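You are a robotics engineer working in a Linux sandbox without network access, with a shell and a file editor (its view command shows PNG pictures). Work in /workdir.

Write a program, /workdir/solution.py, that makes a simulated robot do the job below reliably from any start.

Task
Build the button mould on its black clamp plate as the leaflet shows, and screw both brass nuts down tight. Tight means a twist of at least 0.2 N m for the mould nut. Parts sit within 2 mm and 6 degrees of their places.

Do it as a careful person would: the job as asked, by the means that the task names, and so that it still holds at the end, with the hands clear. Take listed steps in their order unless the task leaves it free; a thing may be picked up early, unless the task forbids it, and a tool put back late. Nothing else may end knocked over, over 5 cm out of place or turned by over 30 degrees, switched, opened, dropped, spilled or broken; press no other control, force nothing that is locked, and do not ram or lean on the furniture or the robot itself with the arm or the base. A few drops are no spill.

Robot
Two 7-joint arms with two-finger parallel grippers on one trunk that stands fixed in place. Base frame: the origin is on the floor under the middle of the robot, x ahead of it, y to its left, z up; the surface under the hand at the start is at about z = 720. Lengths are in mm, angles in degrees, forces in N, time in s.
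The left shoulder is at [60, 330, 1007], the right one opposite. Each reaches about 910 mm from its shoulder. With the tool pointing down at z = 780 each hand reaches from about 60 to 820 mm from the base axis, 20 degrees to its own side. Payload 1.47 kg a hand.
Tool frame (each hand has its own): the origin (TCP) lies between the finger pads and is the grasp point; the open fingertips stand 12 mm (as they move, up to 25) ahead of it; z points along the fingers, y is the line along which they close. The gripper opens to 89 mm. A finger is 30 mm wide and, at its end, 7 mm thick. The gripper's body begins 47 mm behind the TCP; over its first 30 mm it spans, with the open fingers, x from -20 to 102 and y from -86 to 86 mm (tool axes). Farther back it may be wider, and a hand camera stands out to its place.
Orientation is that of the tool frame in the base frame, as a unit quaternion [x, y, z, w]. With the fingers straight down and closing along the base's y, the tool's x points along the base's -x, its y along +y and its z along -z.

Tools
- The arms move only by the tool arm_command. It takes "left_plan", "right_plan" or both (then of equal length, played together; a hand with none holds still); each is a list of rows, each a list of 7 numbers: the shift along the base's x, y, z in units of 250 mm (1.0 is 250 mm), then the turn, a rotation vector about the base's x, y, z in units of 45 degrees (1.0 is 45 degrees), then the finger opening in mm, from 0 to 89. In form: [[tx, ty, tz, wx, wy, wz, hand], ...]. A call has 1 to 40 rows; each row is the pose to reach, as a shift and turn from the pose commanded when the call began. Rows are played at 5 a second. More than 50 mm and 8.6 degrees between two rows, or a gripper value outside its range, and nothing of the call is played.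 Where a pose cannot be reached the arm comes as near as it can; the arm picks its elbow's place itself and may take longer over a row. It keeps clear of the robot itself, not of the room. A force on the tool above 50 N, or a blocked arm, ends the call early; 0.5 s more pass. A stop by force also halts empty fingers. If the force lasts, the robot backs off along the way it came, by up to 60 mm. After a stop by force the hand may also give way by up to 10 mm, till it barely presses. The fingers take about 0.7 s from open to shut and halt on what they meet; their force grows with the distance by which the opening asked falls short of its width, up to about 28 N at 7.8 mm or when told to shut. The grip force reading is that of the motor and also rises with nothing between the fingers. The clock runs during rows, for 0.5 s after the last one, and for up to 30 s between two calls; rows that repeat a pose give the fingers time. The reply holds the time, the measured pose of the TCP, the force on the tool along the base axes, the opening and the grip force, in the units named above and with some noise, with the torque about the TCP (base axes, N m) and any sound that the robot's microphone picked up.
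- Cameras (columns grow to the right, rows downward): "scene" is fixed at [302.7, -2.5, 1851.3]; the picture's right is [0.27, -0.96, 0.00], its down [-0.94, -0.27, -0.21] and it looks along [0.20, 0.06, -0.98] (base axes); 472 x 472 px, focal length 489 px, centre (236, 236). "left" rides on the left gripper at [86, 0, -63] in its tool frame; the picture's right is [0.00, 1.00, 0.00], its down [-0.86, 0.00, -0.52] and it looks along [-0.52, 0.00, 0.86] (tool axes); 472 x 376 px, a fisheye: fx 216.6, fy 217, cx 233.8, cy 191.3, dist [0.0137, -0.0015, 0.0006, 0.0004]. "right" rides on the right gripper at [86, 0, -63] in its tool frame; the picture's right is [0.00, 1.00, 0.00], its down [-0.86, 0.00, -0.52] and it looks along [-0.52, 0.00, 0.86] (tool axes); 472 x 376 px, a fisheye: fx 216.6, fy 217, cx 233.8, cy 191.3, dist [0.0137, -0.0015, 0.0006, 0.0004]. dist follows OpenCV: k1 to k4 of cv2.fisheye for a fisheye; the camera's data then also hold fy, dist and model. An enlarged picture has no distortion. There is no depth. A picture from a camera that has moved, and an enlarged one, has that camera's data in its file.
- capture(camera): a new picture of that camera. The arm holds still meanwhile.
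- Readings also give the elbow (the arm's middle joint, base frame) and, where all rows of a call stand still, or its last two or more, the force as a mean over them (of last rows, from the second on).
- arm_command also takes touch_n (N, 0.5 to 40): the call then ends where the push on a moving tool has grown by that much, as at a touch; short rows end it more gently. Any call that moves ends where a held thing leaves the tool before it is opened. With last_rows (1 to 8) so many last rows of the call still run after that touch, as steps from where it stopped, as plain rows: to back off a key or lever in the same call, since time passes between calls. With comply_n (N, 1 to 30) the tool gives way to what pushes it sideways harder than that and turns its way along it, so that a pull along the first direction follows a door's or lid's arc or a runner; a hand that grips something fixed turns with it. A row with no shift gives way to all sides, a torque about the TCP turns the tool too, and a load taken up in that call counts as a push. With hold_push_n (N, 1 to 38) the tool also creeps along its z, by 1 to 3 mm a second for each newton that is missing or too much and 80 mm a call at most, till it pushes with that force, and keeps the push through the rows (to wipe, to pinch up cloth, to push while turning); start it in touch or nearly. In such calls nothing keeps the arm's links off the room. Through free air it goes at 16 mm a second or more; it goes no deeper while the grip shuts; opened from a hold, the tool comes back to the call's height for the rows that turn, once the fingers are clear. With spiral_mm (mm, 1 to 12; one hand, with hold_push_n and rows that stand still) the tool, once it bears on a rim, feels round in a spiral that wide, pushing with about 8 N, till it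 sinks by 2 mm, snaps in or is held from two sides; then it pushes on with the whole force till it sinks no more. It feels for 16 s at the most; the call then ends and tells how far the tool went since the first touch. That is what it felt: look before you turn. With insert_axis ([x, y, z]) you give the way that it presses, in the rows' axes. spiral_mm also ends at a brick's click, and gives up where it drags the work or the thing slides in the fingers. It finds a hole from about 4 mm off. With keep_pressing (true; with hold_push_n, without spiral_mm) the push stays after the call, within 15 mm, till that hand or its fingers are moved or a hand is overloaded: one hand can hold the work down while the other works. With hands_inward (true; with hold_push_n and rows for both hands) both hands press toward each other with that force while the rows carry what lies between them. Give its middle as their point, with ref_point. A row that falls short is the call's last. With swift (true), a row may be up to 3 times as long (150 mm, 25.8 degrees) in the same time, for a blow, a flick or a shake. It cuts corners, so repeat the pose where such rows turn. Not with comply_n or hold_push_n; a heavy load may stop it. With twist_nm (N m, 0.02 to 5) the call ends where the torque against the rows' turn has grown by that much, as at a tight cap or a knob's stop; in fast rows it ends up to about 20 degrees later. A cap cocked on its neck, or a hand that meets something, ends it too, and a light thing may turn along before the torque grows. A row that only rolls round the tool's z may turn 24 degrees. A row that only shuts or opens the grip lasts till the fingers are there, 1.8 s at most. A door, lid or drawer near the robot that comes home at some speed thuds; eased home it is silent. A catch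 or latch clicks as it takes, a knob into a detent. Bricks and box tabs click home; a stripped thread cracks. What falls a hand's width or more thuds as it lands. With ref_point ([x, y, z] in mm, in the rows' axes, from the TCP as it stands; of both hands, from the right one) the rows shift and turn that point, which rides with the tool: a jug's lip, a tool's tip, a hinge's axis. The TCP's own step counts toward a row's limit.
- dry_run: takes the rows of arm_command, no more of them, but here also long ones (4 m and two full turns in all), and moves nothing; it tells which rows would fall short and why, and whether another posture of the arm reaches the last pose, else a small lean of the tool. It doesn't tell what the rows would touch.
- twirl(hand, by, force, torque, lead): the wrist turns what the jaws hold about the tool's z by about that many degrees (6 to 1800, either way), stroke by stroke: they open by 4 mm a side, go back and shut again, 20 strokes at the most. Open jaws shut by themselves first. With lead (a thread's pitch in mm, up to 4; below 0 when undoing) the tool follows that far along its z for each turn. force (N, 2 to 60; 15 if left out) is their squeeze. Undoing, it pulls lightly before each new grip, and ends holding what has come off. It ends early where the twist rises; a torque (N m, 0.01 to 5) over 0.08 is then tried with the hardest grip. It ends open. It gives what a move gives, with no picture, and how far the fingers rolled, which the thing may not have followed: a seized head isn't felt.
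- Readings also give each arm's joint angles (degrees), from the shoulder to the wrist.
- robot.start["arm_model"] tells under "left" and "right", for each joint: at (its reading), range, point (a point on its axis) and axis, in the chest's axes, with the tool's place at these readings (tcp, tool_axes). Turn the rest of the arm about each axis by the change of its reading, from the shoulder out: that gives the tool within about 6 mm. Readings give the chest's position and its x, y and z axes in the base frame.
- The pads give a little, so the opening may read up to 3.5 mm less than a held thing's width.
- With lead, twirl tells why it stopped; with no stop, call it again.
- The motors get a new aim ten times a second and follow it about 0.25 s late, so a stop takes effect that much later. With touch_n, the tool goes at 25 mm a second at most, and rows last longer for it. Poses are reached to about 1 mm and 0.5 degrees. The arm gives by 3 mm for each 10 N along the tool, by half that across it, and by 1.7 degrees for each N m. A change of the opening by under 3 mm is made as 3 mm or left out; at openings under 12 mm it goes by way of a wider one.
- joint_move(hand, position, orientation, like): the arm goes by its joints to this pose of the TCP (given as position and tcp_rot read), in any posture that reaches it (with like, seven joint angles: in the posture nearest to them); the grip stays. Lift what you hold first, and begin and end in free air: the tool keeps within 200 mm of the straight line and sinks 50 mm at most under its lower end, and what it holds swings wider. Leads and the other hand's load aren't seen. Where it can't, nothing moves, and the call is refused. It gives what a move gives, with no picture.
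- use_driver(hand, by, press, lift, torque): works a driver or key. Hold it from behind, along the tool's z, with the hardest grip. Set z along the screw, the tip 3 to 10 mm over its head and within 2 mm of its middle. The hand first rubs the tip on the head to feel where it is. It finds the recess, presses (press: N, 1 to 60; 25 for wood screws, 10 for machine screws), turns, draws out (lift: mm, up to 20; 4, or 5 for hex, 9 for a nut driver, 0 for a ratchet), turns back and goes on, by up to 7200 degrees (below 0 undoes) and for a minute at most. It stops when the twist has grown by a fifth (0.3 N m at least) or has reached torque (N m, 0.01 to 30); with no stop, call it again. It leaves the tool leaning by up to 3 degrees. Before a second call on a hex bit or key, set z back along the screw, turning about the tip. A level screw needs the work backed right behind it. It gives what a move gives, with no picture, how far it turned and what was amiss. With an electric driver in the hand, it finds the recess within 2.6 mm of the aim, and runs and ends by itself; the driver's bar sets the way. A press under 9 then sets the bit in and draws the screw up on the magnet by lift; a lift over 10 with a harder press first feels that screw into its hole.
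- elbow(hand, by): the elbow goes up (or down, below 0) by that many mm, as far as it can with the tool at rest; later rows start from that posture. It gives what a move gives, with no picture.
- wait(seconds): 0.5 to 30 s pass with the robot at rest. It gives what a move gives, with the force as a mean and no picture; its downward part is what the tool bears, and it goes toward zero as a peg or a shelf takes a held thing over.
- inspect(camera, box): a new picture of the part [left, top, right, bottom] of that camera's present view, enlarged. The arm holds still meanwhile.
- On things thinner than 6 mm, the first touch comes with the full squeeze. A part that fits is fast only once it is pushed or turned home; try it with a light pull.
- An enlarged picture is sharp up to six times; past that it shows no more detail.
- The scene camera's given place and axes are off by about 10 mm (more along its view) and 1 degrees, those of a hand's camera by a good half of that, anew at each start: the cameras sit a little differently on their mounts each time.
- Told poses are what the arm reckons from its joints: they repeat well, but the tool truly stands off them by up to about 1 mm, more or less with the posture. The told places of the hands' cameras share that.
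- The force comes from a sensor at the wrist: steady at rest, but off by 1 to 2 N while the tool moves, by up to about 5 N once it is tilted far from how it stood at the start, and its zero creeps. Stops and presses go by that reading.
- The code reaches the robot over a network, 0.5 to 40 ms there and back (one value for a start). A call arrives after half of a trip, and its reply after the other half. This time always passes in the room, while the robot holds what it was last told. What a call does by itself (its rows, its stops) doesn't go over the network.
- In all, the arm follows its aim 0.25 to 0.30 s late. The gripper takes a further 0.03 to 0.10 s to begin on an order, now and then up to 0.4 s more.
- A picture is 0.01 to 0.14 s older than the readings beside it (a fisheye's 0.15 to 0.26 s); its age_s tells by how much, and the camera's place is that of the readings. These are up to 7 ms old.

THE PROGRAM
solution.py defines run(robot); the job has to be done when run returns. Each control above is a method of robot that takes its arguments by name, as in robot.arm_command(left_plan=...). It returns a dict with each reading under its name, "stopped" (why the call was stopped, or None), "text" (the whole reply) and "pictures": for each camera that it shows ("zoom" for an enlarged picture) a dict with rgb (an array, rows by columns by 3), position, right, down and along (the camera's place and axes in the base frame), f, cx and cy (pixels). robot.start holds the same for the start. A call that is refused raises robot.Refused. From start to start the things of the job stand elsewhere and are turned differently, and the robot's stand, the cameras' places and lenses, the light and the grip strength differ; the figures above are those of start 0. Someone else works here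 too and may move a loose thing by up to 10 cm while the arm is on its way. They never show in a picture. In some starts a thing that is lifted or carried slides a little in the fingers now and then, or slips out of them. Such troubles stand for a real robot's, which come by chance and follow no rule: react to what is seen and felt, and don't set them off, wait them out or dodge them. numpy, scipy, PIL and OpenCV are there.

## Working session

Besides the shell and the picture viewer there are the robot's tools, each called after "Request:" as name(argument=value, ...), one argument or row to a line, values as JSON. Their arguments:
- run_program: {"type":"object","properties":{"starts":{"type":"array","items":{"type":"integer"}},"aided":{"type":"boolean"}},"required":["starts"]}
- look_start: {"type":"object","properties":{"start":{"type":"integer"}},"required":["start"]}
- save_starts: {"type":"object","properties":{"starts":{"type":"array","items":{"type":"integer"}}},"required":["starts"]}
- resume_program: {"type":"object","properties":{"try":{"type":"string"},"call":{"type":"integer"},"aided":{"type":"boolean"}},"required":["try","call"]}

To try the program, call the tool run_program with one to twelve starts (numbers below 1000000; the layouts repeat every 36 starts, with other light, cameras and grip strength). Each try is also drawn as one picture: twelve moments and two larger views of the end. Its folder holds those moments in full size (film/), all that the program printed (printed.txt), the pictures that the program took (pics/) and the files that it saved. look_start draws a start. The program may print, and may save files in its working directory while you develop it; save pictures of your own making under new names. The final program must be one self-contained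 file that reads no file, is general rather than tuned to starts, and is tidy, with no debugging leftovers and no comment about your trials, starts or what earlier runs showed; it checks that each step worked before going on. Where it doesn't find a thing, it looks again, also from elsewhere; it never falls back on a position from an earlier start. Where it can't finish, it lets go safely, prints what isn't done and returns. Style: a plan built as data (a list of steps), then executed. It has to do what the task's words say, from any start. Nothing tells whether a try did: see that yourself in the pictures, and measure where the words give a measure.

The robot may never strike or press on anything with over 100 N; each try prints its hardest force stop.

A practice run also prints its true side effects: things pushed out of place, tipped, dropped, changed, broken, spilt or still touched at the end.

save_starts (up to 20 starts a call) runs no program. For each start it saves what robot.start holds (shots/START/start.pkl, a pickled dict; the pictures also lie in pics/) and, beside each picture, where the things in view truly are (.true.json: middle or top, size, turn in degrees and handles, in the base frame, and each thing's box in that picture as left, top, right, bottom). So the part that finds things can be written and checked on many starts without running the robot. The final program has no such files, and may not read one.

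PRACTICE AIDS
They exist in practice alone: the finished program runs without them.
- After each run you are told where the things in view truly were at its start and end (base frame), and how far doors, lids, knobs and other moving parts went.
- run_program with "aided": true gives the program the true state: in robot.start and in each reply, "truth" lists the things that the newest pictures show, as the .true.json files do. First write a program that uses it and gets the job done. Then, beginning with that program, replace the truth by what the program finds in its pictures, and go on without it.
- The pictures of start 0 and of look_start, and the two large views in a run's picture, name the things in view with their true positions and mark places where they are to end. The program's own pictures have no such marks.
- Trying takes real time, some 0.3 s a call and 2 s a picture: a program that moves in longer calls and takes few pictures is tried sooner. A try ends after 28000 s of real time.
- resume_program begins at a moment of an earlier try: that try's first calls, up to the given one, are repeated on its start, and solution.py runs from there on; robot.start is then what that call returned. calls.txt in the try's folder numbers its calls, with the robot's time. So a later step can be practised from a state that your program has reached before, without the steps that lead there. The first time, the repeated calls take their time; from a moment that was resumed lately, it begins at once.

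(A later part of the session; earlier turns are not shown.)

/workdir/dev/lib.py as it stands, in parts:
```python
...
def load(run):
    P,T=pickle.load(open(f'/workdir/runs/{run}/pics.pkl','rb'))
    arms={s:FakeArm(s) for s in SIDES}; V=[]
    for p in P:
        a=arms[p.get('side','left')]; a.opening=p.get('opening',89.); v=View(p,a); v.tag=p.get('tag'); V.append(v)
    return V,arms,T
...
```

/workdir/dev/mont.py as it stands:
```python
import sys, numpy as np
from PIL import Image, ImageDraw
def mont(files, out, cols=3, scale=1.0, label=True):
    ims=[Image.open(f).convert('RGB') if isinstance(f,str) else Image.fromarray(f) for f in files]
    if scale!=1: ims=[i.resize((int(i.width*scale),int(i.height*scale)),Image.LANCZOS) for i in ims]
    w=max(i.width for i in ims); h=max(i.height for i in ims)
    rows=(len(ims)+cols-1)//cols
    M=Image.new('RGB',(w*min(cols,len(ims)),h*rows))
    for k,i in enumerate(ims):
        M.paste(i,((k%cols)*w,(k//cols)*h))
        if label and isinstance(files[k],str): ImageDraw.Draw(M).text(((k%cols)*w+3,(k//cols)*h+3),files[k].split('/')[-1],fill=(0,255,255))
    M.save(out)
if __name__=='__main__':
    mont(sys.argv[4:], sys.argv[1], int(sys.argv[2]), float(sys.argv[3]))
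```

```bash
cd /workdir; cat src/g_skills.py
```

```text
# ------------------------------------------------------------------------------------ skills

TIGHT, AIMED_TWIST = 0.2, 0.27      # N m
PITCH = 1.25
SLIPS = ((0, 0, 0), (4, 0, 0), (8, 0, 0), (12, 0, 0), (-4, 0, 0), (0, 7, 0), (0, -7, 0), (0, 0, 3), (0, 0, -3))


class Grip:
    """A part in the fingers."""

    def __init__(self, bench, move):
        self.bench, self.arm, self.thing, self.width = bench, move.arm, move.thing, move.width
        self.kind, self.taken_at = move.thing.kind, move.arm.tool
        self.held, self.outline = inv(self.taken_at) @ move.thing.pose, self.kind.shape

    @property
    def pose(self):
        return self.arm.tool @ self.held

    def holds(self):
        return self.arm.asked == 0 and self.arm.opening > self.width / 2

    def tool_for(self, place):
        return place @ inv(self.held)

    def carrying_height(self, place):
        return CARRY_Z + self.tool_for(place)[2, 3] - carry(place, self.kind.shape.skin())[:, 2].min()

    def slid(self, view, hiding):
        """The part's pose in the tool frame, given that it may have slid or swung between the pads."""
        best, held = 0.3, None
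        for sunk, swing, ahead in SLIPS:
            def place(x):
                return pose(x[:3] - (0, 0, sunk)) @ view.tool @ twist([ahead, 0, 0, 0, x[3] + swing, x[4]]) @ self.held
            x, share = adjust([view], self.outline, lambda x: [inv(view.camera) @ place(x)],
                              [0.3 + abs(ahead) / 2] * 2 + [4, 2, 0.5], 2.5, hiding)
            share -= abs(sunk) / 150 + 0.15 * bool(swing or ahead)
            if share > best:
                best, held = share, inv(view.tool) @ place(x)
                self.dbg = (sunk, swing, ahead, round(share, 2))  #DEV
        if held is None:
            show(view, 'lost', (self.kind.shape, view.tool @ self.held))  #DEV
            raise Trouble(f'the {self.kind.name} is not in the fingers as it should be')
        return held

    def measure(self, lifted=True):
        """Looks how the part sits in the fingers, unless a stud hides it. The look before it is
        lifted, while its height is known, gives the outline that the later ones follow."""
        view = self.arm.look(grown(carry(self.pose, self.kind.shape.edges[:, 0]), 14))
        seen = Thing(self.kind, view.tool @ self.held)
        hiding = self.bench.near(seen, self.arm)
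        was, self.dbg = self.held, ''  #DEV
        if not view.exposes(seen, hiding):
            log('  hidden')  #DEV
            return
        if lifted:
            self.held = self.slid(view, hiding)
        else:
            pin_down(view, seen, 1.5, hiding)
            self.held, self.outline = inv(view.tool) @ seen.pose, as_seen(view, seen, hiding)
        d = untwist(inv(was) @ self.held); log('  noted' if not lifted else '  in hand' if norm(d[:3]) < 1 else '  SLID', d, self.dbg, self.arm.opening, versus(self.kind, view.tool @ self.held)); show(view, 'hand' if lifted else 'note', (self.kind.shape, view.tool @ self.held), hiding=hiding)  #DEV


def look_down(bench, arm, thing, tool, height=TRAVEL_Z, margin=20, **options):
    """A view from straight above a thing, with the hand turned as in that pose."""
    yaw = heading(tool[:, 0])
    point = thing.top + carry(upright(0, 0, 0, yaw), (thing.kind.size / 3, 0, 0))
    above = overhead(point, 0, yaw, max(0, lean_of(tool)))
    above[2, 3] = max(height, thing.top[2] + 60)
    bench.fly(arm, bench.pulled_back(arm, above), height, rest=3, **options)
    return arm.look(grown(thing.shape.edges[:, 0], margin))


def take(bench, move):
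    """Finds a part exactly and grips it."""
    arm, thing, kind = move.arm, move.thing, move.thing.kind
    bench.use(arm)
    bench.move = move
    thing.pose, near = move.start, bench.near(thing, arm)
    view = look_down(bench, arm, thing, thing.pose @ move.hold, opening=89)
    seen = Thing(RACKED_PIN if kind is PIN and thing.overlaps(bench.rack.shape) else kind, thing.pose)
    share = pin_down(view, seen, 3, near)
    thing.pose = seen.pose
    log('  overhead', untwist(inv(move.start) @ thing.pose)[[0, 1, 5]], round(share, 2)); show(view, 'over', (kind.shape, thing.pose), hiding=near)  #DEV
    needed = 0.35 if thing.astray else 0.45
    if share < needed:
        bench.refuted.append(Thing(kind, move.start))
        bench.loose.remove(thing)
        raise Trouble(f'the {kind.name} is not where it was')
    first = thing.pose
    bench.fly(arm, raised(first @ move.hold, kind.height - kind.tips + 10), opening=move.width + PLAY)
    view = arm.look(grown(thing.shape.edges[:, 0], 8))
    share = pin_down(view, thing, 2, near) if view.exposes(thing, near) else 1
    log('  hover', untwist(inv(first) @ thing.pose)[[0, 1, 5]], round(share, 2)); show(view, 'hover', (kind.shape, thing.pose), hiding=near)  #DEV
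    if share < needed - 0.1 or gap(first, thing.pose) > 3:
        raise Trouble(f'the {kind.name} has moved')
    tool = thing.pose @ move.hold
    ray = thing.top - view.camera[:3, 3]
    ray /= ray[2]
    thing.pose = pose(ray * ((first - thing.pose)[:2, 3] @ ray[:2]) / (ray @ ray)) @ thing.pose
    if arm.go(tool, step=3, touch_n=4):
        log('  TOUCH at grip', untwist(inv(tool) @ arm.tool), arm.force)  #DEV
        arm.move(raised(arm.aim, 1.5))
        if arm.tool[2, 3] > tool[2, 3] + 3.5:
            raise Trouble(f'something is in the way of the fingers at the {kind.name}')
    arm.fingers(0)
    log('  shut', arm.opening, untwist(inv(tool) @ arm.tool), arm.force, arm.moment)  #DEV
    if not -4.5 < arm.opening - move.width < 2:
        arm.fingers(move.width + PLAY)
        raise Trouble(f'the fingers missed the {kind.name}')
    bench.grip = Grip(bench, move)
    bench.loose.remove(thing)
    bench.grip.measure(lifted=False)
    return bench.grip


def lift(grip):
    grip.arm.move(raised(grip.arm.aim, 15), step=5, rest=0)


def bring(bench, grip, place):
    """Carries a part over everything and down to a pose, and looks how it then sits."""
    bench.fly(grip.arm, grip.tool_for(place), grip.carrying_height(place), rest=3)
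    grip.measure()


def lower(arm, tool, enough):
    """Goes down to a pose, pushing lightly and then feeling round where the part catches;
    tells whether it came within that height of it."""
    def down():
        arm.go(raised(arm.aim, tool[2, 3] - 3 - arm.aim[2, 3]), step=1.3, touch_n=6, rest=0)

    def bear_down():
        arm.press(9, rows=5)

    def feel_round():
        arm.press(6, spiral_mm=3)
        arm.aim = arm.tool
    for ways in ([down], [bear_down, down], [feel_round, down], [feel_round, down]):
        for way in ways:
            way()
            log('   ', way.__name__, (arm.tool - tool)[:3, 3], arm.force, arm.moment)  #DEV
        if arm.tool[2, 3] - tool[2, 3] < enough:
            return True
    return False


def let_go(bench):
    """Opens the fingers and lifts them off the part."""
    grip, bench.grip = bench.grip, None
    arm, kind = grip.arm, grip.kind
    grip.thing.pose = grip.pose
    arm.fingers(grip.width + PLAY)
    arm.move(raised(arm.aim, kind.height - kind.tips + 10), step=6, rest=3)


def set_down(bench, move):
    """Takes a thing to another place on the table."""
    grip = take(bench, move)
    lift(grip)
    bring(bench, grip, raised(move.seat, 10))
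    tool = grip.tool_for(move.seat)
    grip.arm.go(raised(tool, 5))
    grip.arm.go(raised(tool, -7), step=1.3, touch_n=4, rest=0)
    log('    set down', (grip.arm.tool - tool)[:3, 3], grip.arm.force)  #DEV
    let_go(bench)
    return grip.thing.pose


def shift(bench, move):
    place = set_down(bench, move)
    bench.loose.append(Thing(move.thing.kind, upright(*place[:2, 3], yaw=heading(place[:, 0]))))
    if isinstance(move.thing.kind, Fallen):     # it may have rolled
        bench.search([place[:3, 3]])


def stand_up(bench, move):
    kind = move.thing.kind
    foot = (set_down(bench, move) @ kind.rest)[:3, 3]
    bench.loose.append(Thing(kind.part, upright(*foot[:2], yaw=heading(move.seat[:, 1]) - 90)))
    bench.search([foot])


def push(bench, move):
    arm = bench.use(move.arm)
    bench.move = move
    bench.loose.remove(move.thing)
    bench.fly(arm, move.start @ move.hold, opening=0)
    arm.go(move.seat @ move.hold, step=4, touch_n=8)
    log('    pushed', (arm.tool - move.seat @ move.hold)[:3, 3], arm.force)  #DEV
    arm.move(blend(arm.aim, move.start @ move.hold, 0.2), step=4)
    bench.search([move.seat[:3, 3]])


def insert(bench, grip, step, seat):
    """Lowers a held part to its seat, or a nut onto its thread."""
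    arm, kind = grip.arm, grip.kind
    rise, clamp = step.entry - step.seat[2], bench.clamp[arm]
    enough = rise - 3 if kind is NUT else 2
    for trust in (0.6, 1, 0):
        lift(grip)
        place = clamp @ seat
        view = look_down(bench, arm, Thing(kind, place), grip.tool_for(place), grip.carrying_height(place), 40)
        hiding = kind.shape.moved(grip.pose)
        found, share = fit([view], bench.mould, clamp, [1, 1, 0, 0, 0, .3], 2.5, hiding)
        log('  mould', untwist(inv(clamp) @ found)[[0, 1, 5]], round(share, 2), 'at point', (found @ seat - place)[:2, 3]); show(view, 'mould', (bench.mould, found), hiding=hiding)  #DEV
        if share > 0.5:
            place = blend(place, found @ seat, trust)
        bring(bench, grip, raised(place, rise + 8))
        tool = grip.tool_for(place)
        arm.move(raised(tool, rise + 4))
        if lower(arm, tool, enough):
            grip.measure()
            off = untwist(inv(place) @ grip.pose)
            log('    lowered', off)  #DEV
            if norm(off[:2]) < 3.5 and off[2] < enough + 0.7 and norm(off[3:5]) < 4:
                return
    raise Trouble(f'the {kind.name} does not go in')


def tighten(arm, tool):
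    """Turns the nut on in small steps with the hardest grip; gives the twist that it bore twice."""
    arm.move(tool @ twist([0, 0, 0, 0, 0, -35]))
    idle = np.mean([arm.rest().moment[2] for _ in range(3)])
    arm.fingers(0)
    borne = [0.0]
    for angle in np.arange(-32, 36, 3):
        arm.play([tool @ twist([0, 0, 0, 0, 0, angle])] * 2)
        borne.append(arm.moment[2] - idle)
        if sorted(borne)[-2] > AIMED_TWIST:
            break
    log('  tighten', round(idle, 3), np.array(borne))  #DEV
    arm.fingers(NUT.width + PLAY)
    return sorted(borne)[-2]


def screw_down(arm, tool):
    """Runs the nut down its stud till it bears, then tightens it."""
    for margin in (0.03, 0.03, 0.03, 0.03, 0.01, 0, 0):
        reply = arm.take(arm.robot.twirl(hand=arm.side, by=1800, force=15, torque=0.07, lead=PITCH))
        log('  twirl', reply['fingers rolled'], reply['strokes'], reply['stopped'], arm.tool[:3, 3], arm.joints[6], arm.opening)  #DEV
        arm.aim, arm.asked = arm.tool, arm.opening
        if reply['stopped'] and tighten(arm, tool) > TIGHT + margin:
            return
    raise Trouble('the nut does not get tight')


def locate(bench, move, step, needed):
    """Looks from two sides where a part rests on its way into the mould; None if it shows less
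    than the needed share of its edges."""
    arm, kind = move.arm, step.kind
    thing, rise = Thing(kind, move.seat), step.entry - step.seat[2]
    way_in = np.vstack([carry(raised(move.seat, by), kind.shape.edges[:, 0]) for by in (0, rise / 2)])
    views = [arm.look(grown(way_in, 10)), look_down(bench, arm, thing, move.seat @ move.hold)]
    spread, best = [1.5, 1.5, 2, 1.5, 1.5, bool(kind.symmetry)], needed
    for by in np.arange(0, rise + 4, 4):
        found, share = fit(views, kind.shape, raised(move.seat, by), spread, 3, bench.mould.moved(bench.clamp[arm]))
        log('  check', by, untwist(inv(move.seat) @ found), round(share, 2)); by or show(views[0], 'check', (kind.shape, found), hiding=bench.mould.moved(bench.clamp[arm]))  #DEV
        if share > best:
            thing.pose, best = found, share
        if share > 0.7:
            break
    return thing if best > needed else None


def is_home(place, seat, slack):
    off = untwist(inv(seat) @ place) / slack
    return norm(off[:2]) < 1.9 and abs(off[2]) < 2.3 and norm(off[3:]) < 3.5


def free_hand(bench):
    """Puts a part that is still held back where it was, or else straight down, and lets it go."""
    grip, bench.grip = bench.grip, None
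    if grip is None:
        return
    arm = grip.arm
    if grip.holds():
        try:
            bench.fly(arm, raised(grip.taken_at, 12), grip.carrying_height(grip.thing.pose))
        except Trouble as trouble:
            print(f'Setting the {grip.kind.name} down on the spot: {trouble}.')
        arm.go(raised(arm.aim, min(grip.taken_at[2, 3], TABLE + 40) - 5 - arm.aim[2, 3]), step=2, touch_n=4)
    grip.thing.pose = grip.pose
    arm.fingers(grip.width + PLAY)


# ----------------------------------------------------------------------------------- the job

ATTEMPTS = 9


def make_room(bench, things):
    """Shifts a close neighbour of things that no hand can grip, or else pushes one of them."""
    neighbours = [other for other in bench.loose
                  if other not in things and together(things).distance(other.shape.skin()).min() < 45]
    for skill, planner, choices in ((shift, best_shift, neighbours), (push, best_push, things)):
        move = cheapest(planner(bench, thing) for thing in choices)
        if move.arm:
            log(skill.__name__.upper(), move.thing.kind.name, move.arm.side, untwist(move.start)[[0, 1, 2, 5]], 'to', untwist(move.seat)[[0, 1, 5]], round(move.cost, 1))  #DEV
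            return skill(bench, move)
    bench.loose.remove(things[0])
    raise Trouble(f'no hand can get at the {things[0].kind.name}')


def choose(bench, step):
    """The move that does a step, after standing up and shifting whatever is needed for it."""
    for _ in range(12):
        strays = [thing for thing in bench.loose if thing.astray]
        things = strays or [thing for thing in bench.loose if thing.kind is step.kind]
        if not things:
            raise Trouble(f'no {step.kind.name} was found')
        move = cheapest(best_fit(bench, thing, step) for thing in things if thing.kind is step.kind and len(strays) < 2)
        if move.cost < 20:
            return move
        lifting = cheapest(best_lift(bench, thing) for thing in things if isinstance(thing.kind, Fallen))
        shifting = cheapest(best_shift(bench, thing) for thing in things)
        log('CHOICE', round(move.cost, 1), round(lifting.cost, 1), round(shifting.cost, 1))  #DEV
        afterwards = best_fit(bench, Thing(step.kind, shifting.seat), step) if move.arm and shifting.arm else Move()
        if move.cost < min(lifting.cost, shifting.cost + afterwards.cost + 5):
            return move
        if lifting.cost < shifting.cost + 20:
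            log('LIFT', lifting.thing.kind.name, lifting.arm.side, untwist(lifting.start), 'to', untwist(lifting.seat)[:3], 'roll', round(lifting.arm.roll(lifting.start @ lifting.hold)), round(lifting.arm.roll(lifting.seat @ lifting.hold)))  #DEV
            stand_up(bench, lifting)
        elif shifting.arm:
            log('SHIFT', shifting.thing.kind.name, shifting.arm.side, untwist(shifting.start)[[0, 1, 5]], 'lean', round(lean_of(shifting.hold)), 'to', untwist(shifting.seat)[[0, 1, 5]])  #DEV
            shift(bench, shifting)
        else:
            make_room(bench, things)
    raise Trouble(f'the {step.kind.name} does not come to stand where a hand can take it')


def carry_out(bench, step, slack):
    move = choose(bench, step)
    arm, kind = move.arm, step.kind
    log('STEP', step.kind.name, step.seat, arm.side, round(move.cost, 1), untwist(move.start)[[0, 1, 2, 5]], 'lean', round(lean_of(move.hold)), 'hold', move.hold[:3, 3], 'yaw at seat', round(heading(move.seat[:, 0])))  #DEV
    seat = inv(bench.clamp[arm]) @ move.seat
    grip = take(bench, move)
    if kind is not NUT or gap(move.start, move.seat) > 3:
        insert(bench, grip, step, seat)
    if kind is NUT:
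        tool = grip.tool_for(move.seat)
        screw_down(arm, raised(tool, (move.seat @ move.hold - tool)[2, 3]))
    let_go(bench)
    thing = locate(bench, move, step, 0.55)
    if thing is None:
        raise Trouble(f'the {kind.name} is not in the mould')
    if not is_home(thing.pose, move.seat, slack):
        bench.loose.append(thing)
        raise Trouble(f'the {kind.name} is not home')
    bench.done[step], bench.move = move, None


def review(bench, step, move):
    """Looks whether a step's part is in its seat, and notes the step as done or not."""
    bench.fly(bench.use(move.arm), raised(move.seat @ move.hold, CARRY_Z - move.seat[2, 3]), opening=89)
    bench.done.pop(step, None)
    thing = locate(bench, move, step, 0.65)
    if thing and step.kind is not NUT and is_home(thing.pose, move.seat, 1):
        bench.done[step] = move
    elif thing:
        bench.loose.append(thing)
    log('REVIEW', step.kind.name, step in bench.done, bool(thing))  #DEV


def recover(bench, step, attempt):
    """Frees the hand, sees what has become of the mould, and finds the parts again."""
    move, bench.move = bench.move, None
    if move:
        bench.failed.append((move.seat if bench.grip and bench.grip.holds() else move.start) @ move.hold)
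        free_hand(bench)
        seat = bench.clamp[move.arm] @ pose(step.seat)
        if bench.missing(step.kind) and gap(move.seat, seat) < 1 and gap(move.thing.pose, seat) < 110:
            review(bench, step, move)
    if any(other.kind is RETAINER for other in bench.todo):     # nothing holds the pins upright yet
        for other in [other for other in bench.done if other.kind is PIN]:
            review(bench, other, bench.done[other])
    if move:
        bench.search([move.thing.pose[:3, 3]])
    if not move or any(map(bench.missing, PARTS)):
        bench.search(stations((-40, 0, 60)[attempt % 3]))


def build(bench):
    """Works through the plan, mending what goes wrong on the way."""
    failures, in_order = Counter(), True
    while bench.todo:
        step = bench.todo[0]
        if failures[step] == ATTEMPTS:
            raise Trouble(f'the {step.kind.name} could not be fitted')
        in_order and checkpoint(bench)  #DEV
        try:
            if in_order:
                carry_out(bench, step, slack=1.3 + failures[step] / 16)
            else:
                recover(bench, step, failures[step])
            in_order = True
        except (Trouble, bench.refused) as trouble:
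            print(f'Trouble with the {step.kind.name}: {trouble}.')
            log('TROUBLE', trouble)  #DEV
            failures[step] += 'injected' not in str(trouble); in_order = False; continue  #DEV
            failures[step] += 1
            in_order = False


def run(robot):
    bench = Bench(robot)
    try:
        if not restore(bench):  #DEV
            bench.explore()
        build(bench)
    except (Trouble, robot.Refused) as trouble:
        print(f'Giving up: {trouble}.')
        log('GIVING UP', trouble)  #DEV
    try:
        free_hand(bench)
        bench.use(None)
    except (Trouble, robot.Refused) as trouble:
        print(f'The hands are not parked: {trouble}.')
    for step in bench.todo:
        print(f'Not done: the {step.kind.name} at {step.seat} on the clamp plate.')
    if not bench.todo:
        print('The mould is built and both nuts are tight.')
```

```bash
cd /workdir; cat dev/hooks.py dev/build.py dev/stock.py dev/drops.py dev/ed.py dev/sum.sh; ls runs 2>/dev/null | tail -8; ls
```

```text
# ---- dev hooks
import json, os, pickle, time, traceback
np.set_printoptions(precision=2, suppress=True, linewidth=200)
CFG = json.loads('''@CFG@''')
LOGF = open('log.txt', 'w'); ST = dict(calls=0, clock=0.0, pics=0, truth=None, t0=time.time()); VIEWS = []
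os.makedirs('ov', exist_ok=True)
def log(*a): print(f"[{ST['calls']} {ST['clock']:.0f}]", *a, file=LOGF, flush=True)
CASES = []
def show(view, tag, *items, hiding=Shape()):
    CASES.append((view.call, tag, next((k for k in KINDS if KINDS[k].shape is items[0][0]), None), items[0][1], [(s.frame, s.half, s.drum) for s in hiding.solids]))
    im = view.rgb.copy(); sc = 1.5
    im = cv2.resize(im, None, fx=sc, fy=sc, interpolation=cv2.INTER_CUBIC)
    for sh, T in items:
        e = sh.visible(carry(inv(T), view.camera[:3, 3])); X = carry(T, e[:, 0]); X = X[view.clear(X, hiding)]
        for u in (view.pixels(carry(inv(view.camera), X)) + .5) * sc - .5:
            cv2.circle(im, (int(round(u[0] * 8)), int(round(u[1] * 8))), 5, (0, 255, 255), -1, cv2.LINE_AA, 3)
    cv2.imwrite(f"ov/{view.call:04d}_{tag}.jpg", im[..., ::-1], [cv2.IMWRITE_JPEG_QUALITY, 88])
_vi = View.__init__
def _view_init(self, picture, arm):
    _vi(self, picture, arm); self.call = ST['calls']; self.pic, self.at, self.opening = picture, arm.tool, arm.opening
    VIEWS.append(dict({k: v for k, v in picture.items() if k != 'rgb'}, call=self.call, side=arm.side, opening=arm.opening, mount=arm.mount, tool=arm.tool))
View.__init__ = _view_init
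class Spy:
    def __init__(s, r): s.r = r; s.start = r.start; s.Refused = r.Refused
    def __getattr__(s, n):
        def call(**k):
            ST['calls'] += 1
            reply = getattr(s.r, n)(**k)
            ST['clock'] = reply.get('clock', ST['clock'])
            if reply.get('truth'): ST['truth'] = reply['truth']
            txt = reply['text']
            if reply.get('stopped') and 'as much as was asked' not in str(reply['stopped']) and 'bears again' not in str(reply['stopped']): log('    !stopped', n, reply['stopped'])
            for key in reply:
                if 'sound' in key or 'heard' in key: log('    !sound', reply[key])
            print(ST['calls'], n, txt, file=RAW, flush=True)
            return reply
        return call
RAW = open('raw.txt', 'w')
KINDS = {k.name: k for k in [CLAMP, RACK, STAND, LEAFLET] + [s.kind for s in PLAN]}
KINDS.update({i: k for i, k in enumerate(FALLEN)})
def _key(k): return FALLEN.index(k) if k in FALLEN else k.name
def _moves(b): return {PLAN.index(s): (m.arm.side, m.start, m.seat, m.hold, m.width) for s, m in b.done.items()}
def checkpoint(b):
    n = PLAN.index(b.todo[0]); ST['bench'] = b
    if n in ST.setdefault('seen', set()): return
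    ST['seen'].add(n)
    ST['armed'] = CFG.get('repeat', 1) * bool(CFG.get('drop')); ST['step'] = b.todo[0]
    pickle.dump(dict(arms=[(a.mount, a.table_chroma, a.aim, a.asked, b.clamp[a], a.tool, a.opening, a.joints) for a in b.arms],
                     fixtures=[(t.kind.name, t.pose) for t in b.fixtures], loose=[(_key(t.kind), t.pose) for t in b.loose],
                     done=n, moves=_moves(b), calls=ST['calls']), open(f"state_{n:02d}.pkl", 'wb'))
    log('checkpoint', n, 'real', round(time.time() - ST['t0']), 'cpu', round(time.process_time()))
    if n >= CFG.get('stop', 99): raise SystemError('dev stop')
def restore(b):
    if not CFG.get('state'): return False
    s = pickle.load(open(CFG['state'], 'rb'))
    for a, v in zip(b.arms, s['arms']): a.mount, a.table_chroma, a.aim, a.asked, b.clamp[a] = v[:5]
    b.fixtures = [Thing(KINDS[k], p) for k, p in s['fixtures']]; b.leaflet, b.rack = b.fixtures[:2]
    b.loose = [Thing(KINDS[k], p) for k, p in s['loose']]; ST['calls'] = s['calls']
    b.done = {PLAN[i]: Move(0, b.arms[SIDES.index(m[0])], None, *m[1:]) for i, m in s['moves'].items()}
    return True
def truth(robot, side, *names):
    t = robot.capture(camera=side).get('truth') or []
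    return [(x['name'], x['centre'], x.get('yaw'), x.get('tilt')) for x in t if any(n in x['name'] for n in names) and 'centre' in x]
_cal = Bench.calibrate
def _calibrate(self, arm, clamp):
    _cal(self, arm, clamp); log('calibrated', arm.side, untwist(arm.mount), untwist(self.clamp[arm]))
Bench.calibrate = _calibrate
def _wrap(name):
    f = getattr(Bench, name)
    def g(self, *a):
        old = list(self.loose); n = ST['calls']
        f(self, *a)
        log('stock', len(self.loose), 'of', len(self.todo), 'gone', [t.kind.name for t in old if t not in self.loose], 'new', [(t.kind.name, *np.round(untwist(t.pose)[[0, 1, 2, 5]]).astype(int).tolist()) for t in self.loose if t not in old and name == 'search'])
    setattr(Bench, name, g)
_wrap('take_stock'); _wrap('search')
def dump(b, scans):
    k = [p.name for p in PARTS if b.missing(p)] + [s.kind.name for s in b.todo[:1]]
    if len(scans) == 1 and CFG.get('drop'):
        t = b.arms[0].robot.capture(camera=scans[0][0][0].arm.side).get('truth') or []
        log('TRUTH', [(x['name'], x['centre'], x.get('yaw'), x.get('tilt')) for x in t if x['name'] in k and 'centre' in x])
    pickle.dump(dict(scans=[([v.call for v in views], low, high) for views, low, high in scans], old=[(_key(t.kind), t.pose) for t in b.loose], done=[PLAN.index(s) for s in b.done]), open(f"stock_{ST['calls']:04d}.pkl", 'wb'))
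def versus(kind, place):
    t = [x for x in ST['truth'] or [] if 'centre' in x and kind.part.name.split()[-1] in x['name']]
    if not t: return ''
    mid = carry(place @ getattr(kind, 'rest', np.eye(4)), (0, 0, kind.part.height / 2))
    x = min(t, key=lambda x: norm(mid - x['centre']))
    return f"truth {(np.array(x['centre']) - mid) @ place[:3, :3]} tilt {x.get('tilt')}"
_run = run
def run(robot):
    if CFG.get('state'):
        s0 = pickle.load(open(os.path.dirname(CFG['state']) + '/start.pkl', 'rb'))
        for k in ('pictures', 'arm_model', 'chest position'): robot.start[k] = s0[k]
    pickle.dump(dict(robot.start), open('start.pkl', 'wb'))
    try:
        if CFG.get('exp'): exec(open(CFG['exp']).read(), globals()); exp(Spy(robot))
        else: _run(Spy(robot))
    except Exception as e:
        log(traceback.format_exc()); print('EXC', repr(e))
        try: robot.inspect(camera='scene', box=[120, 100, 380, 360])
        except Exception: pass
    log('end real', round(time.time() - ST['t0']), 'cpu', round(time.process_time()))
    pickle.dump(VIEWS, open('views.pkl', 'wb')); pickle.dump(CASES, open('cases.pkl', 'wb'))
# ---- injected drops (development only)
RNG = np.random.default_rng()
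_insert, _play = insert, Arm.play
def insert(bench, grip, step, seat):
    if ST.get('armed') and step is ST['step'] and any(n in step.kind.name for n in CFG['drop']):
        ST['armed'] -= 1; ST['width'] = grip.width; ST['fuse'] = int(RNG.integers(2, CFG.get('rows', 17)))
        if CFG.get('near'): ST['spot'] = (bench.clamp[grip.arm] @ pose(step.seat))[:2, 3], RNG.uniform(*CFG['near']); ST['fuse'] = 0
    _insert(bench, grip, step, seat)
def _play_drop(self, poses, opening=None, **options):
    if ST.get('fuse') is None or options:
        ST['fuse'] = None
        return _play(self, poses, opening, **options)
    if CFG.get('near'):
        d = [norm(p[:2, 3] - ST['spot'][0]) for p in poses]
        if max(p[2, 3] for p in poses) < 855 or min(d) > ST['spot'][1]: return _play(self, poses, opening, **options)
        ST['fuse'] = min(len(poses) - 1, 1 + next(i for i, x in enumerate(d) if x <= ST['spot'][1] and (poses[i][2, 3] > 855 or i == len(d) - 1)))
    if ST['fuse'] >= len(poses):
        ST['fuse'] -= len(poses); return _play(self, poses, opening, **options)
    k, ST['fuse'] = ST['fuse'], None
    rows = []
    poses = (poses + [poses[-1]] * 2)[:k + 3]
    for i, target in enumerate(poses):
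        turn = Rotation.from_matrix(target[:3, :3] @ self.aim[:3, :3].T).as_rotvec(degrees=True)
        rows.append([*((target[:3, 3] - self.aim[:3, 3]) / 250), *(turn / 45), 0 if i < k else min(89, ST['width'] + 8)])
    self.take(self.robot.arm_command(**{f'{self.side}_plan': rows})); self.aim = poses[-1]
    self.fingers(0); log('DROP at', poses[k][:3, 3], 'opening', self.opening)
    return 'injected drop'
if CFG.get('drop'): Arm.play = _play_drop; ATTEMPTS = CFG.get('attempts', 4)
"""build.py final | dev [json cfg]"""
import glob, sys, json, pickle
src = ''.join(open(f).read() for f in sorted(glob.glob('/workdir/src/*.py')))
if sys.argv[1] == 'final':
    out = ''.join(l for l in src.replace("        if not restore(bench):  #DEV\n    ", "").splitlines(True) if not l.rstrip().endswith('#DEV'))
else:
    cfg = json.loads(sys.argv[2]) if len(sys.argv) > 2 else {}
    out = src + open('/workdir/dev/hooks.py').read().replace('@CFG@', json.dumps(cfg))
    if cfg.get('state'): print('resume at call', pickle.load(open(cfg['state'], 'rb'))['calls'])
compile(out, 'solution.py', 'exec')
open('/workdir/solution.py', 'w').write(out); print(len(out.splitlines()), 'lines')
exec(open('/workdir/dev/lib.py').read())
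KINDS={k.name:k for k in [CLAMP,RACK,STAND,LEAFLET]+[s.kind for s in PLAN]}; KINDS.update(dict(enumerate(FALLEN)))
def log(*a): print(*a)
def show(*a,**k): pass
class FakeRobot:
    Refused=KeyError
    def __init__(s,start): s.start=start
def bench_of(state):
    import os
    s=pickle.load(open(state,'rb')); b=Bench(FakeRobot(pickle.load(open(os.path.dirname(state)+'/start.pkl','rb'))))
    for a,v in zip(b.arms,s['arms']): a.mount,a.table_chroma,a.aim,a.asked,b.clamp[a]=v[:5]
    b.fixtures=[Thing(KINDS[k],p) for k,p in s['fixtures']]; b.leaflet,b.rack=b.fixtures[:2]
    b.loose=[Thing(KINDS[k],p) for k,p in s['loose']]; b.done=dict.fromkeys(PLAN[:s['done']])
    return b
def views_of(b,f):
    d=pickle.load(open(f,'rb')); V=[]
    for pic,side,at,op in d['views']:
        a=b.arms[SIDES.index(side)]; a.tool,a.opening=at,op; V.append(View(pic,a))
    return V,d
def crops(V,thing,half=35,n=4,out=220,overlay=True,hiding=Shape()):
    ims=[]
    for v in V:
        if v.shows(thing.top[None],20)[0]:
            c=carry(inv(v.camera),(thing.top+thing.pose[:3,3])/2); u=v.pixels(c); r=half*v.focal/c[2]; s=out/(2*r)
            M=np.array([[s,0,out/2-s*u[0]],[0,s,out/2-s*u[1]]]); im=cv2.warpAffine(v.rgb,M,(out,out),flags=cv2.INTER_CUBIC)
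            if overlay:
                e=thing.kind.shape.visible(carry(inv(thing.pose),v.camera[:3,3])); X=carry(thing.pose,e[:,0]); X=X[v.clear(X,hiding)]
                for p in v.pixels(carry(inv(v.camera),X))@M[:,:2].T+M[:,2]: cv2.circle(im,(int(p[0]*8),int(p[1]*8)),5,(0,255,255),-1,cv2.LINE_AA,3)
            ims.append(im)
    return (ims+[np.zeros((out,out,3),np.uint8)]*n)[:n]

def dump(*a): pass
class Run:
    def __init__(s,name):
        s.dir=glob.glob(f'/workdir/runs/{name}')[0]; s.meta=pickle.load(open(s.dir+'/views.pkl','rb'))
        s.files=sorted(glob.glob(s.dir+'/pics/*_zoom.png'),key=lambda f:int(f.split('/')[-1].split('_')[0]))
        s.index={m['call']:i for i,m in enumerate(s.meta)}
        s.b=bench_of(sorted(glob.glob(s.dir+'/state_*.pkl'))[0])
    def view(s,call,b=None):
        i=s.index[call]; m=s.meta[i]; a=(b or s.b).arms[SIDES.index(m['side'])]; a.tool,a.opening=m['tool'],m['opening']
        return View(dict(m,rgb=cv2.imread(s.files[i])[...,::-1].copy()),a)
    def cases(s,*tags):
        return [(c,t,KINDS.get(k),p,Shape(solids=tuple(Solid(*x) for x in h))) for c,t,k,p,h in pickle.load(open(s.dir+'/cases.pkl','rb')) if t in tags]
import sys,re,glob
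for d in sys.argv[1:]:
    print('==',d); cur=[]; head=''
    def flush():
        if any('DROP' in x or 'SLIP' in x or 'T:' in x for x in cur): print(head,' | '.join(cur)[:int(900)])
    for l in open(d+'/log.txt'):
        m=re.match(r'\[(\d+) \d+\] (.*)',l.rstrip())
        if not m: 
            if 'Error' in l: cur.append('T:'+l.strip())
            continue
        c,t=m.groups()
        if t.startswith('checkpoint'): flush(); cur=[]; head=f'#{t.split()[1]}@{c}'
        elif t.startswith('DROP'): cur.append('DROP'+str([round(float(x)) for x in re.search(r'\[(.*)\]',t)[1].split()]).replace(' ',''))
        elif t.startswith('TRUTH'):
            odd=[x for x in eval(t[6:]) if x[3] and 'plate' in x[0]]
            if odd and not (cur and cur[-1].startswith('true')): cur.append('true'+' '.join(f'{[round(v) for v in x[1]]}t{x[3]}'.replace(' ','') for x in odd))
        elif t.startswith('REVIEW') and (('pin' in t) != ('True True' in t)): cur.append(t.replace('ejector ','').replace('REVIEW ','R:')) if 'False False' not in t or 'pin' in t else 0
        elif t.startswith('TROUBLE'):
            if 'injected' in t: continue
            s='SLIP' if 'left the tool' in t else 'T:'+re.sub(r'the (\w+ )?(ejector|return|core|guide|sprue|mould|riser|locating|cavity|retainer) \w+ ?|did not get there','',t[8:])[:22]
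            if cur and cur[-1].startswith(s): cur[-1]+='+'
            else: cur.append(s)
        elif t.startswith('stock') and 'new [(' in t: cur.append(re.sub(r"ejector |return |core |guide |mould |locating |'| ",'',t.split('new ')[1])[1:-1].replace('fallen','F'))
        elif t.startswith(('LIFT','SHIFT','PUSH','GIVING')): cur.append(t.split()[0])
    flush()
def sub(f,a,b):
    f='/workdir/src/'+f if not f.startswith(('/','dev')) else f
    s=open(f).read(); assert s.count(a)==1,(f,a,s.count(a)); open(f,'w').write(s.replace(a,b))
def cut(f,a,b,new):
    f='/workdir/src/'+f if not f.startswith(('/','dev')) else f
    s=open(f).read(); i=s.index(a); j=s.index(b,i+1) if b else len(s); open(f,'w').write(s[:i]+new+s[j:])
#!/bin/bash
# brief summary of runs
for d in "$@"; do echo "== $d"; grep -E "SLID|TROUBLE|MISS|TOUCH|!stopped|!sound|LIFT|SHIFT|GIVING|tighten|feel_round|Traceback|end real|stock .* new \[\(" $d/log.txt | grep -v "twist at the wrist rose" | cut -c1-${W:-190} | head -${N:-30}; done
029_start10
029_start14
029_start2
029_start3
029_start7
029_start9
030_start0
031_start0
dev
pics
runs
shots
solution.py
src
start0
```

```bash
cd /workdir; cat dev/x3.py; cut -c1-170 runs/031_start0/log.txt | head -70; cat dev/lib.py
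```

```text
def exp(robot):
    b = Bench(robot); arm = b.arms[1]
    for a in b.arms: b.park(a)
    rng = np.random.default_rng(1); out = []
    def tool_at(x, y, z, roll, lean):
        yaw = heading(np.array([x, y]) - arm.shoulder[:2]) + roll
        for _ in range(8):
            t = pose((x, y, z), tool_axes(yaw, lean)); yaw += 0.7 * wrap(roll - arm.roll(t))
        return t
    while len(out) < 170:
        s = tool_at(rng.uniform(380, 700), rng.uniform(-250, 100), 900, rng.uniform(-135, 135), -30)
        e = tool_at(rng.uniform(340, 520), rng.uniform(-200, 200), 800, rng.uniform(-110, 110), 65)
        if min(arm.spare_reach(t) for t in (s, e, raised(s, -150), raised(e, 100))) < 5: continue
        res = []
        for stage, (t, h) in enumerate(((s, 900), (e, 900), (arm.home, 900))):
            try: b.fly(arm, t, h); res.append((1, arm.joints))
            except Trouble as ex:
                res.append((0, arm.joints)); break
        if len(res) < 3 or arm.twisted(50):
            try: arm.straighten()
            except Exception as ex: log('EX', ex); break
        out.append((s, e, arm.roll(s), arm.roll(e), arm.spare_reach(e), res))
        pickle.dump(out, open('dry.pkl', 'wb'))
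[58 229]     MISS [-195.87 -333.6    73.9    19.36   57.55  -33.53] [ 1.  -2.7 -0.1]
[59 232]     MISS [-46.92 -80.65  17.1    1.24  14.47  -8.82] [ 0.6 -0.3  0.2]
[362 1346]     MISS [ 4.48  0.36 -2.23  0.15  0.1  -0.14] [ 0.4 -3.2  0.2]
[363 1347]     MISS [ 3.48  0.36 -1.77  0.15  0.1  -0.14] [ 0.5 -3.   0.3]
[444 1656]     MISS [-190.02 -338.23   75.6    23.62   58.6   -39.46] [ 0.7 -3.2  0.1]
[470 1746]     MISS [ 25.55   0.36 -11.69   0.02   0.21  -0.04] [ 1.2 -3.   0.3]
[471 1747]     MISS [ 25.41   0.28 -11.76   0.02   0.21  -0.04] [ 1.4 -3.4  0.4]
[495 1832]     MISS [-144.58 -275.4   113.3    26.39   61.14  -41.84] [ 0.9 -3.7 -0.1]
[655 2438]     MISS [-53.44 -66.75  21.3    3.71  16.04 -20.64] [ 0.5 -1.6  1. ]
[656 2439]     MISS [-49.18 -61.41  19.3    3.1   15.17 -19.16] [ 0.6 -1.7  1. ]
[811 2999]     MISS [12.89 -0.03 -6.19  0.05  0.04 -0.2 ] [ 0.6 -3.9  1.2]
[812 3000]     MISS [12.86 -0.09 -6.26  0.05  0.04 -0.2 ] [ 0.8 -4.   1.1]
[855 3143]     MISS [ 65.76   0.6  -30.52   0.22  -0.2    0.02] [ 1.1 -3.8  1.2]
[856 3144]     MISS [ 65.73   0.55 -30.6    0.31  -0.18   0.08] [ 1.1 -3.6  1.2]
[878 3227]     MISS [-216.82 -348.24   70.7    11.46   56.23  -20.9 ] [ 1.1 -3.6  0.9]
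[879 3228]     MISS [-216.82 -349.19   70.9    11.37   56.4   -20.89] [ 1.2 -3.4  0.7]
[891 3267]     MISS [-217.56 -359.25   84.7    30.26   59.93  -47.71] [ 1.  -3.9  1. ]
[955 3514] end real 2238 cpu 17
import glob,pickle,sys,time
sys.path.insert(0,'/workdir/dev')
from mont import mont
for f in sorted(glob.glob('/workdir/src/*.py')): exec(compile(open(f).read(),f,'exec'))
np.set_printoptions(precision=2,suppress=True,linewidth=170)
class FakeArm:
    def __init__(s,side): s.side=side; s.mount=np.eye(4); s.opening=89.
def load(run):
    P,T=pickle.load(open(f'/workdir/runs/{run}/pics.pkl','rb'))
    arms={s:FakeArm(s) for s in SIDES}; V=[]
    for p in P:
        a=arms[p.get('side','left')]; a.opening=p.get('opening',89.); v=View(p,a); v.tag=p.get('tag'); V.append(v)
    return V,arms,T
def draw(v,items,scale=1.,hiding=Shape(),color=(0,255,255)):
    im=cv2.resize(v.rgb,None,fx=scale,fy=scale,interpolation=cv2.INTER_CUBIC)
    for sh,T in items:
        e=sh.visible(carry(inv(T),v.camera[:3,3])); X=carry(T,e[:,0]); X=X[v.clear(X,hiding)]
        for u in (v.pixels(carry(inv(v.camera),X))+.5)*scale-.5:
            cv2.circle(im,(int(round(u[0]*8)),int(round(u[1]*8))),5,color,-1,cv2.LINE_AA,3)
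    return im
```

```bash
cd /workdir; cat > /tmp/a.py <<'E'
import pickle,numpy as np
np.set_printoptions(precision=0,suppress=True,linewidth=170)
o=pickle.load(open('runs/031_start0/dry.pkl','rb'))
for s,e,rs,re,sp,res in sorted(o,key=lambda x:abs(x[3])):
    if len(res)>1 and (abs(re)>45 or 1): print(round(rs),round(re),round(sp),'OK' if res[1][0] else 'FAIL',res[1][1][4:].round().astype(int).tolist(),end=' | ')
E
python /tmp/a.py
```

```text
9 0 338 OK [-3, -75, 31] | -74 3 291 OK [-9, -70, 46] | 82 -4 359 OK [6, -81, -38] | -128 -5 390 OK [-175, 53, 150] | 21 5 449 OK [-7, -95, -33] | 96 -6 221 OK [15, -60, -40] | -84 -8 230 OK [-165, 39, 147] | 59 8 330 OK [171, 44, -176] | -2 9 361 OK [-10, -80, 20] | 57 9 432 OK [174, 57, -160] | 109 -9 434 FAIL [176, 43, -38] | -33 -10 328 OK [-169, 45, 166] | -37 12 475 FAIL [-175, 37, 30] | 91 13 440 OK [171, 57, -162] | -71 13 395 OK [-11, -89, 29] | 66 15 356 OK [165, 47, -176] | 68 -15 436 OK [176, 39, -54] | -32 -15 299 OK [-162, 45, 162] | -28 -15 476 OK [-168, 57, 175] | 15 17 382 OK [164, 50, -175] | -58 17 428 OK [-15, -83, -29] | -12 17 282 OK [-17, -60, -10] | -96 -17 345 OK [-163, 46, 175] | 9 -17 456 OK [16, -93, 17] | 53 18 293 OK [160, 41, -171] | 69 -18 345 OK [16, -85, -46] | -27 19 275 OK [-23, -67, 21] | -22 -20 287 OK [-156, 47, 155] | 34 21 401 OK [160, 51, -175] | -53 -21 446 OK [-162, 55, 176] | 47 -21 362 OK [18, -87, -38] | 81 -22 272 OK [26, -71, -32] | 33 22 215 OK [10, -41, -84] | 17 23 302 OK [155, 41, -173] | -134 -23 346 OK [-155, 49, 166] | -124 23 348 OK [-167, 31, 65] | 11 25 327 OK [1, -54, -76] | 51 -25 437 OK [172, 31, -58] | 70 -26 349 OK [27, -80, -18] | 83 28 389 OK [-18, -62, -49] | 94 29 275 OK [9, -43, -90] | 79 -29 326 OK [29, -80, -28] | 112 -29 407 FAIL [176, 22, -110] | 78 -29 375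 OK [26, -87, -24] | 61 -29 398 OK [25, -91, -23] | -93 -31 377 OK [-150, 47, 176] | -38 31 338 OK [-29, -58, -24] | 32 31 288 OK [144, 38, -171] | 124 31 313 OK [5, -44, -87] | 53 34 364 OK [145, 45, -175] | -108 35 262 OK [-159, 12, 68] | -110 -36 246 OK [-135, 33, 167] | 88 36 215 OK [17, -28, -98] | -45 -39 378 OK [-141, 54, 164] | -16 39 379 OK [142, 53, -166] | 7 -40 422 OK [0, -49, 95] | 88 -40 441 OK [159, 22, -40] | -72 -40 366 OK [-139, 56, 160] | -43 -43 216 OK [-4, -22, 86] | 135 -43 265 OK [52, -58, -11] | -60 -43 308 OK [-134, 55, 153] | -78 -43 398 OK [-136, 47, 174] | 16 -43 443 OK [40, -88, 4] | -118 -43 277 OK [-134, 58, 146] | -31 -44 321 OK [-131, 44, 165] | 74 -46 238 OK [42, -23, 36] | -67 -47 283 OK [-123, 36, 165] | -130 -47 226 OK [-128, 60, 139] | 41 -47 225 OK [-118, 37, 154] | 127 -48 442 OK [44, -64, 34] | 39 -48 242 OK [-125, 54, 147] | -28 48 420 OK [-41, -53, -41] | 123 48 433 OK [134, 55, -170] | 91 51 314 OK [38, -29, -131] | 88 51 272 OK [-3, -20, -84] | -110 -52 402 OK [-128, 56, 164] | -59 -52 335 OK [-125, 54, 159] | 5 53 446 OK [130, 62, -165] | 22 55 373 OK [124, 58, -161] | 92 56 351 OK [0, -24, -92] | 98 56 308 OK [113, 27, -171] | -74 56 275 OK [-75, -27, -7] | -64 58 189 OK [-57, 4, -41] | -66 58 473 OK [-48, -51, -51] | 115 59 325 OK [28, -18, -119] | 117 61 290 OK [35, -11, -123] | -63 62 469 OK [-41, -36, -66] | 114 -62 385 OK [61, -81, -4] | -54 -63 361 OK [-116, 62, 158] | 96 -63 461 FAIL [173, 0, -73] | 70 -64 249 OK [-105, 52, 150] | -33 64 293 OK [109, 56, -153] | 7 -65 336 OK [-117, 70, 152] | -72 -66 232 OK [-103, 54, 147] | 49 67 365 OK [109, 51, -163] | 39 -67 218 OK [-101, 55, 146] | 82 67 330 OK [49, -8, -137] | 84 -67 346 OK [84, -36, 6] | -43 67 498 OK [-151, 3, 28] | 42 -69 399 OK [103, 9, 16] | 8 69 316 OK [-28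, -4, -73] | 131 -70 345 OK [70, -80, -11] | -104 71 218 OK [-62, 20, -49] | 82 71 419 OK [108, 57, -166] | 126 72 341 OK [100, 46, -160] | 68 72 368 OK [106, 60, -160] | -115 73 493 OK [-71, -65, -31] | -81 74 316 OK [98, 54, -156] | 73 -74 313 OK [29, 2, 74] | 120 74 390 OK [102, 53, -163] | -131 -74 267 OK [-99, 64, 150] | 84 75 379 OK [99, 50, -163] | -55 -77 265 OK [-95, 62, 150] | -49 -77 280 OK [-96, 62, 151] | -11 78 323 OK [96, 57, -156] | 116 79 292 OK [93, 59, -153] | 55 80 328 OK [90, 51, -157] | 1 -80 304 OK [-97, 69, 154] | 75 -80 134 OK [17, 30, 84] | -96 -80 325 OK [-103, 80, 154] | -114 -81 377 OK [-99, 66, 160] | -90 81 230 OK [-54, 30, -60] | -98 -81 271 OK [-99, 76, 150] | -125 81 494 OK [-173, -9, 60] | -46 -81 217 OK [-91, 66, 146] | -69 -82 387 OK [-103, 78, 159] | -51 84 323 OK [-33, 15, -76] | 61 85 192 OK [11, 26, -106] | -78 85 252 OK [83, 60, -149] | -132 85 264 OK [-51, 30, -64] | 129 -86 373 OK [85, -79, -2] | -43 -86 357 OK [-100, 82, 158] | -31 -88 324 OK [-49, 24, 138] | -67 89 147 OK [-22, 37, -85] | 40 89 272 OK [65, 44, -146] | -103 -90 337 OK [-80, 54, 156] | -66 -91 266 OK [-91, 81, 152] | -116 91 151 OK [-36, 44, -77] | -126 91 137 OK [-34, 46, -79] | -42 -92 60 OK [-70, 74, 127] | 33 92 191 OK [-24, 36, -84] | -43 -92 227 OK [-86, 79, 148] | -93 -92 398 OK [-87, 66, 163] | 38 -92 453 OK [-92, 71, 167] | -42 -93 164 OK [-78, 74, 141] | -95 93 256 OK [72, 60, -148] | -81 95 156 OK [72, 72, -140] | 28 95 369 OK [81, 65, -160] | 117 -98 173 OK [-76, 80, 145] | 133 -99 91 OK [-48, 66, 127] | 47 99 307 OK [77, 72, -157] | -83 101 236 OK [-5, 37, -102] | 128 -102 233 OK [-28, 42, 126] | -61 102 104 OK [-5, 54, -100] | 117 -102 209 OK [-68, 73, 147] | -33 -102 205 OK [-64, 69, 145] | -79 102 228 OK [54, 59, -142] | -91 102 419 OK [-6, 23,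 -109] | 65 -103 167 OK [-86, 96, 148] | 12 103 328 OK [74, 72, -159] | 99 103 137 OK [28, 56, -122] | 86 104 116 OK [12, 55, -112] | -72 104 188 OK [63, 74, -145] | -63 -105 35 OK [-58, 85, 126] | -10 -105 194 OK [-74, 87, 150] | 68 106 242 OK [59, 67, -148] | -63 -107 287 OK [-76, 85, 159] | -78 -109 72 OK [-76, 98, 138] | -109 110 96 OK [11, 64, -113] | -70 110 187 OK [54, 72, -144] | 
```

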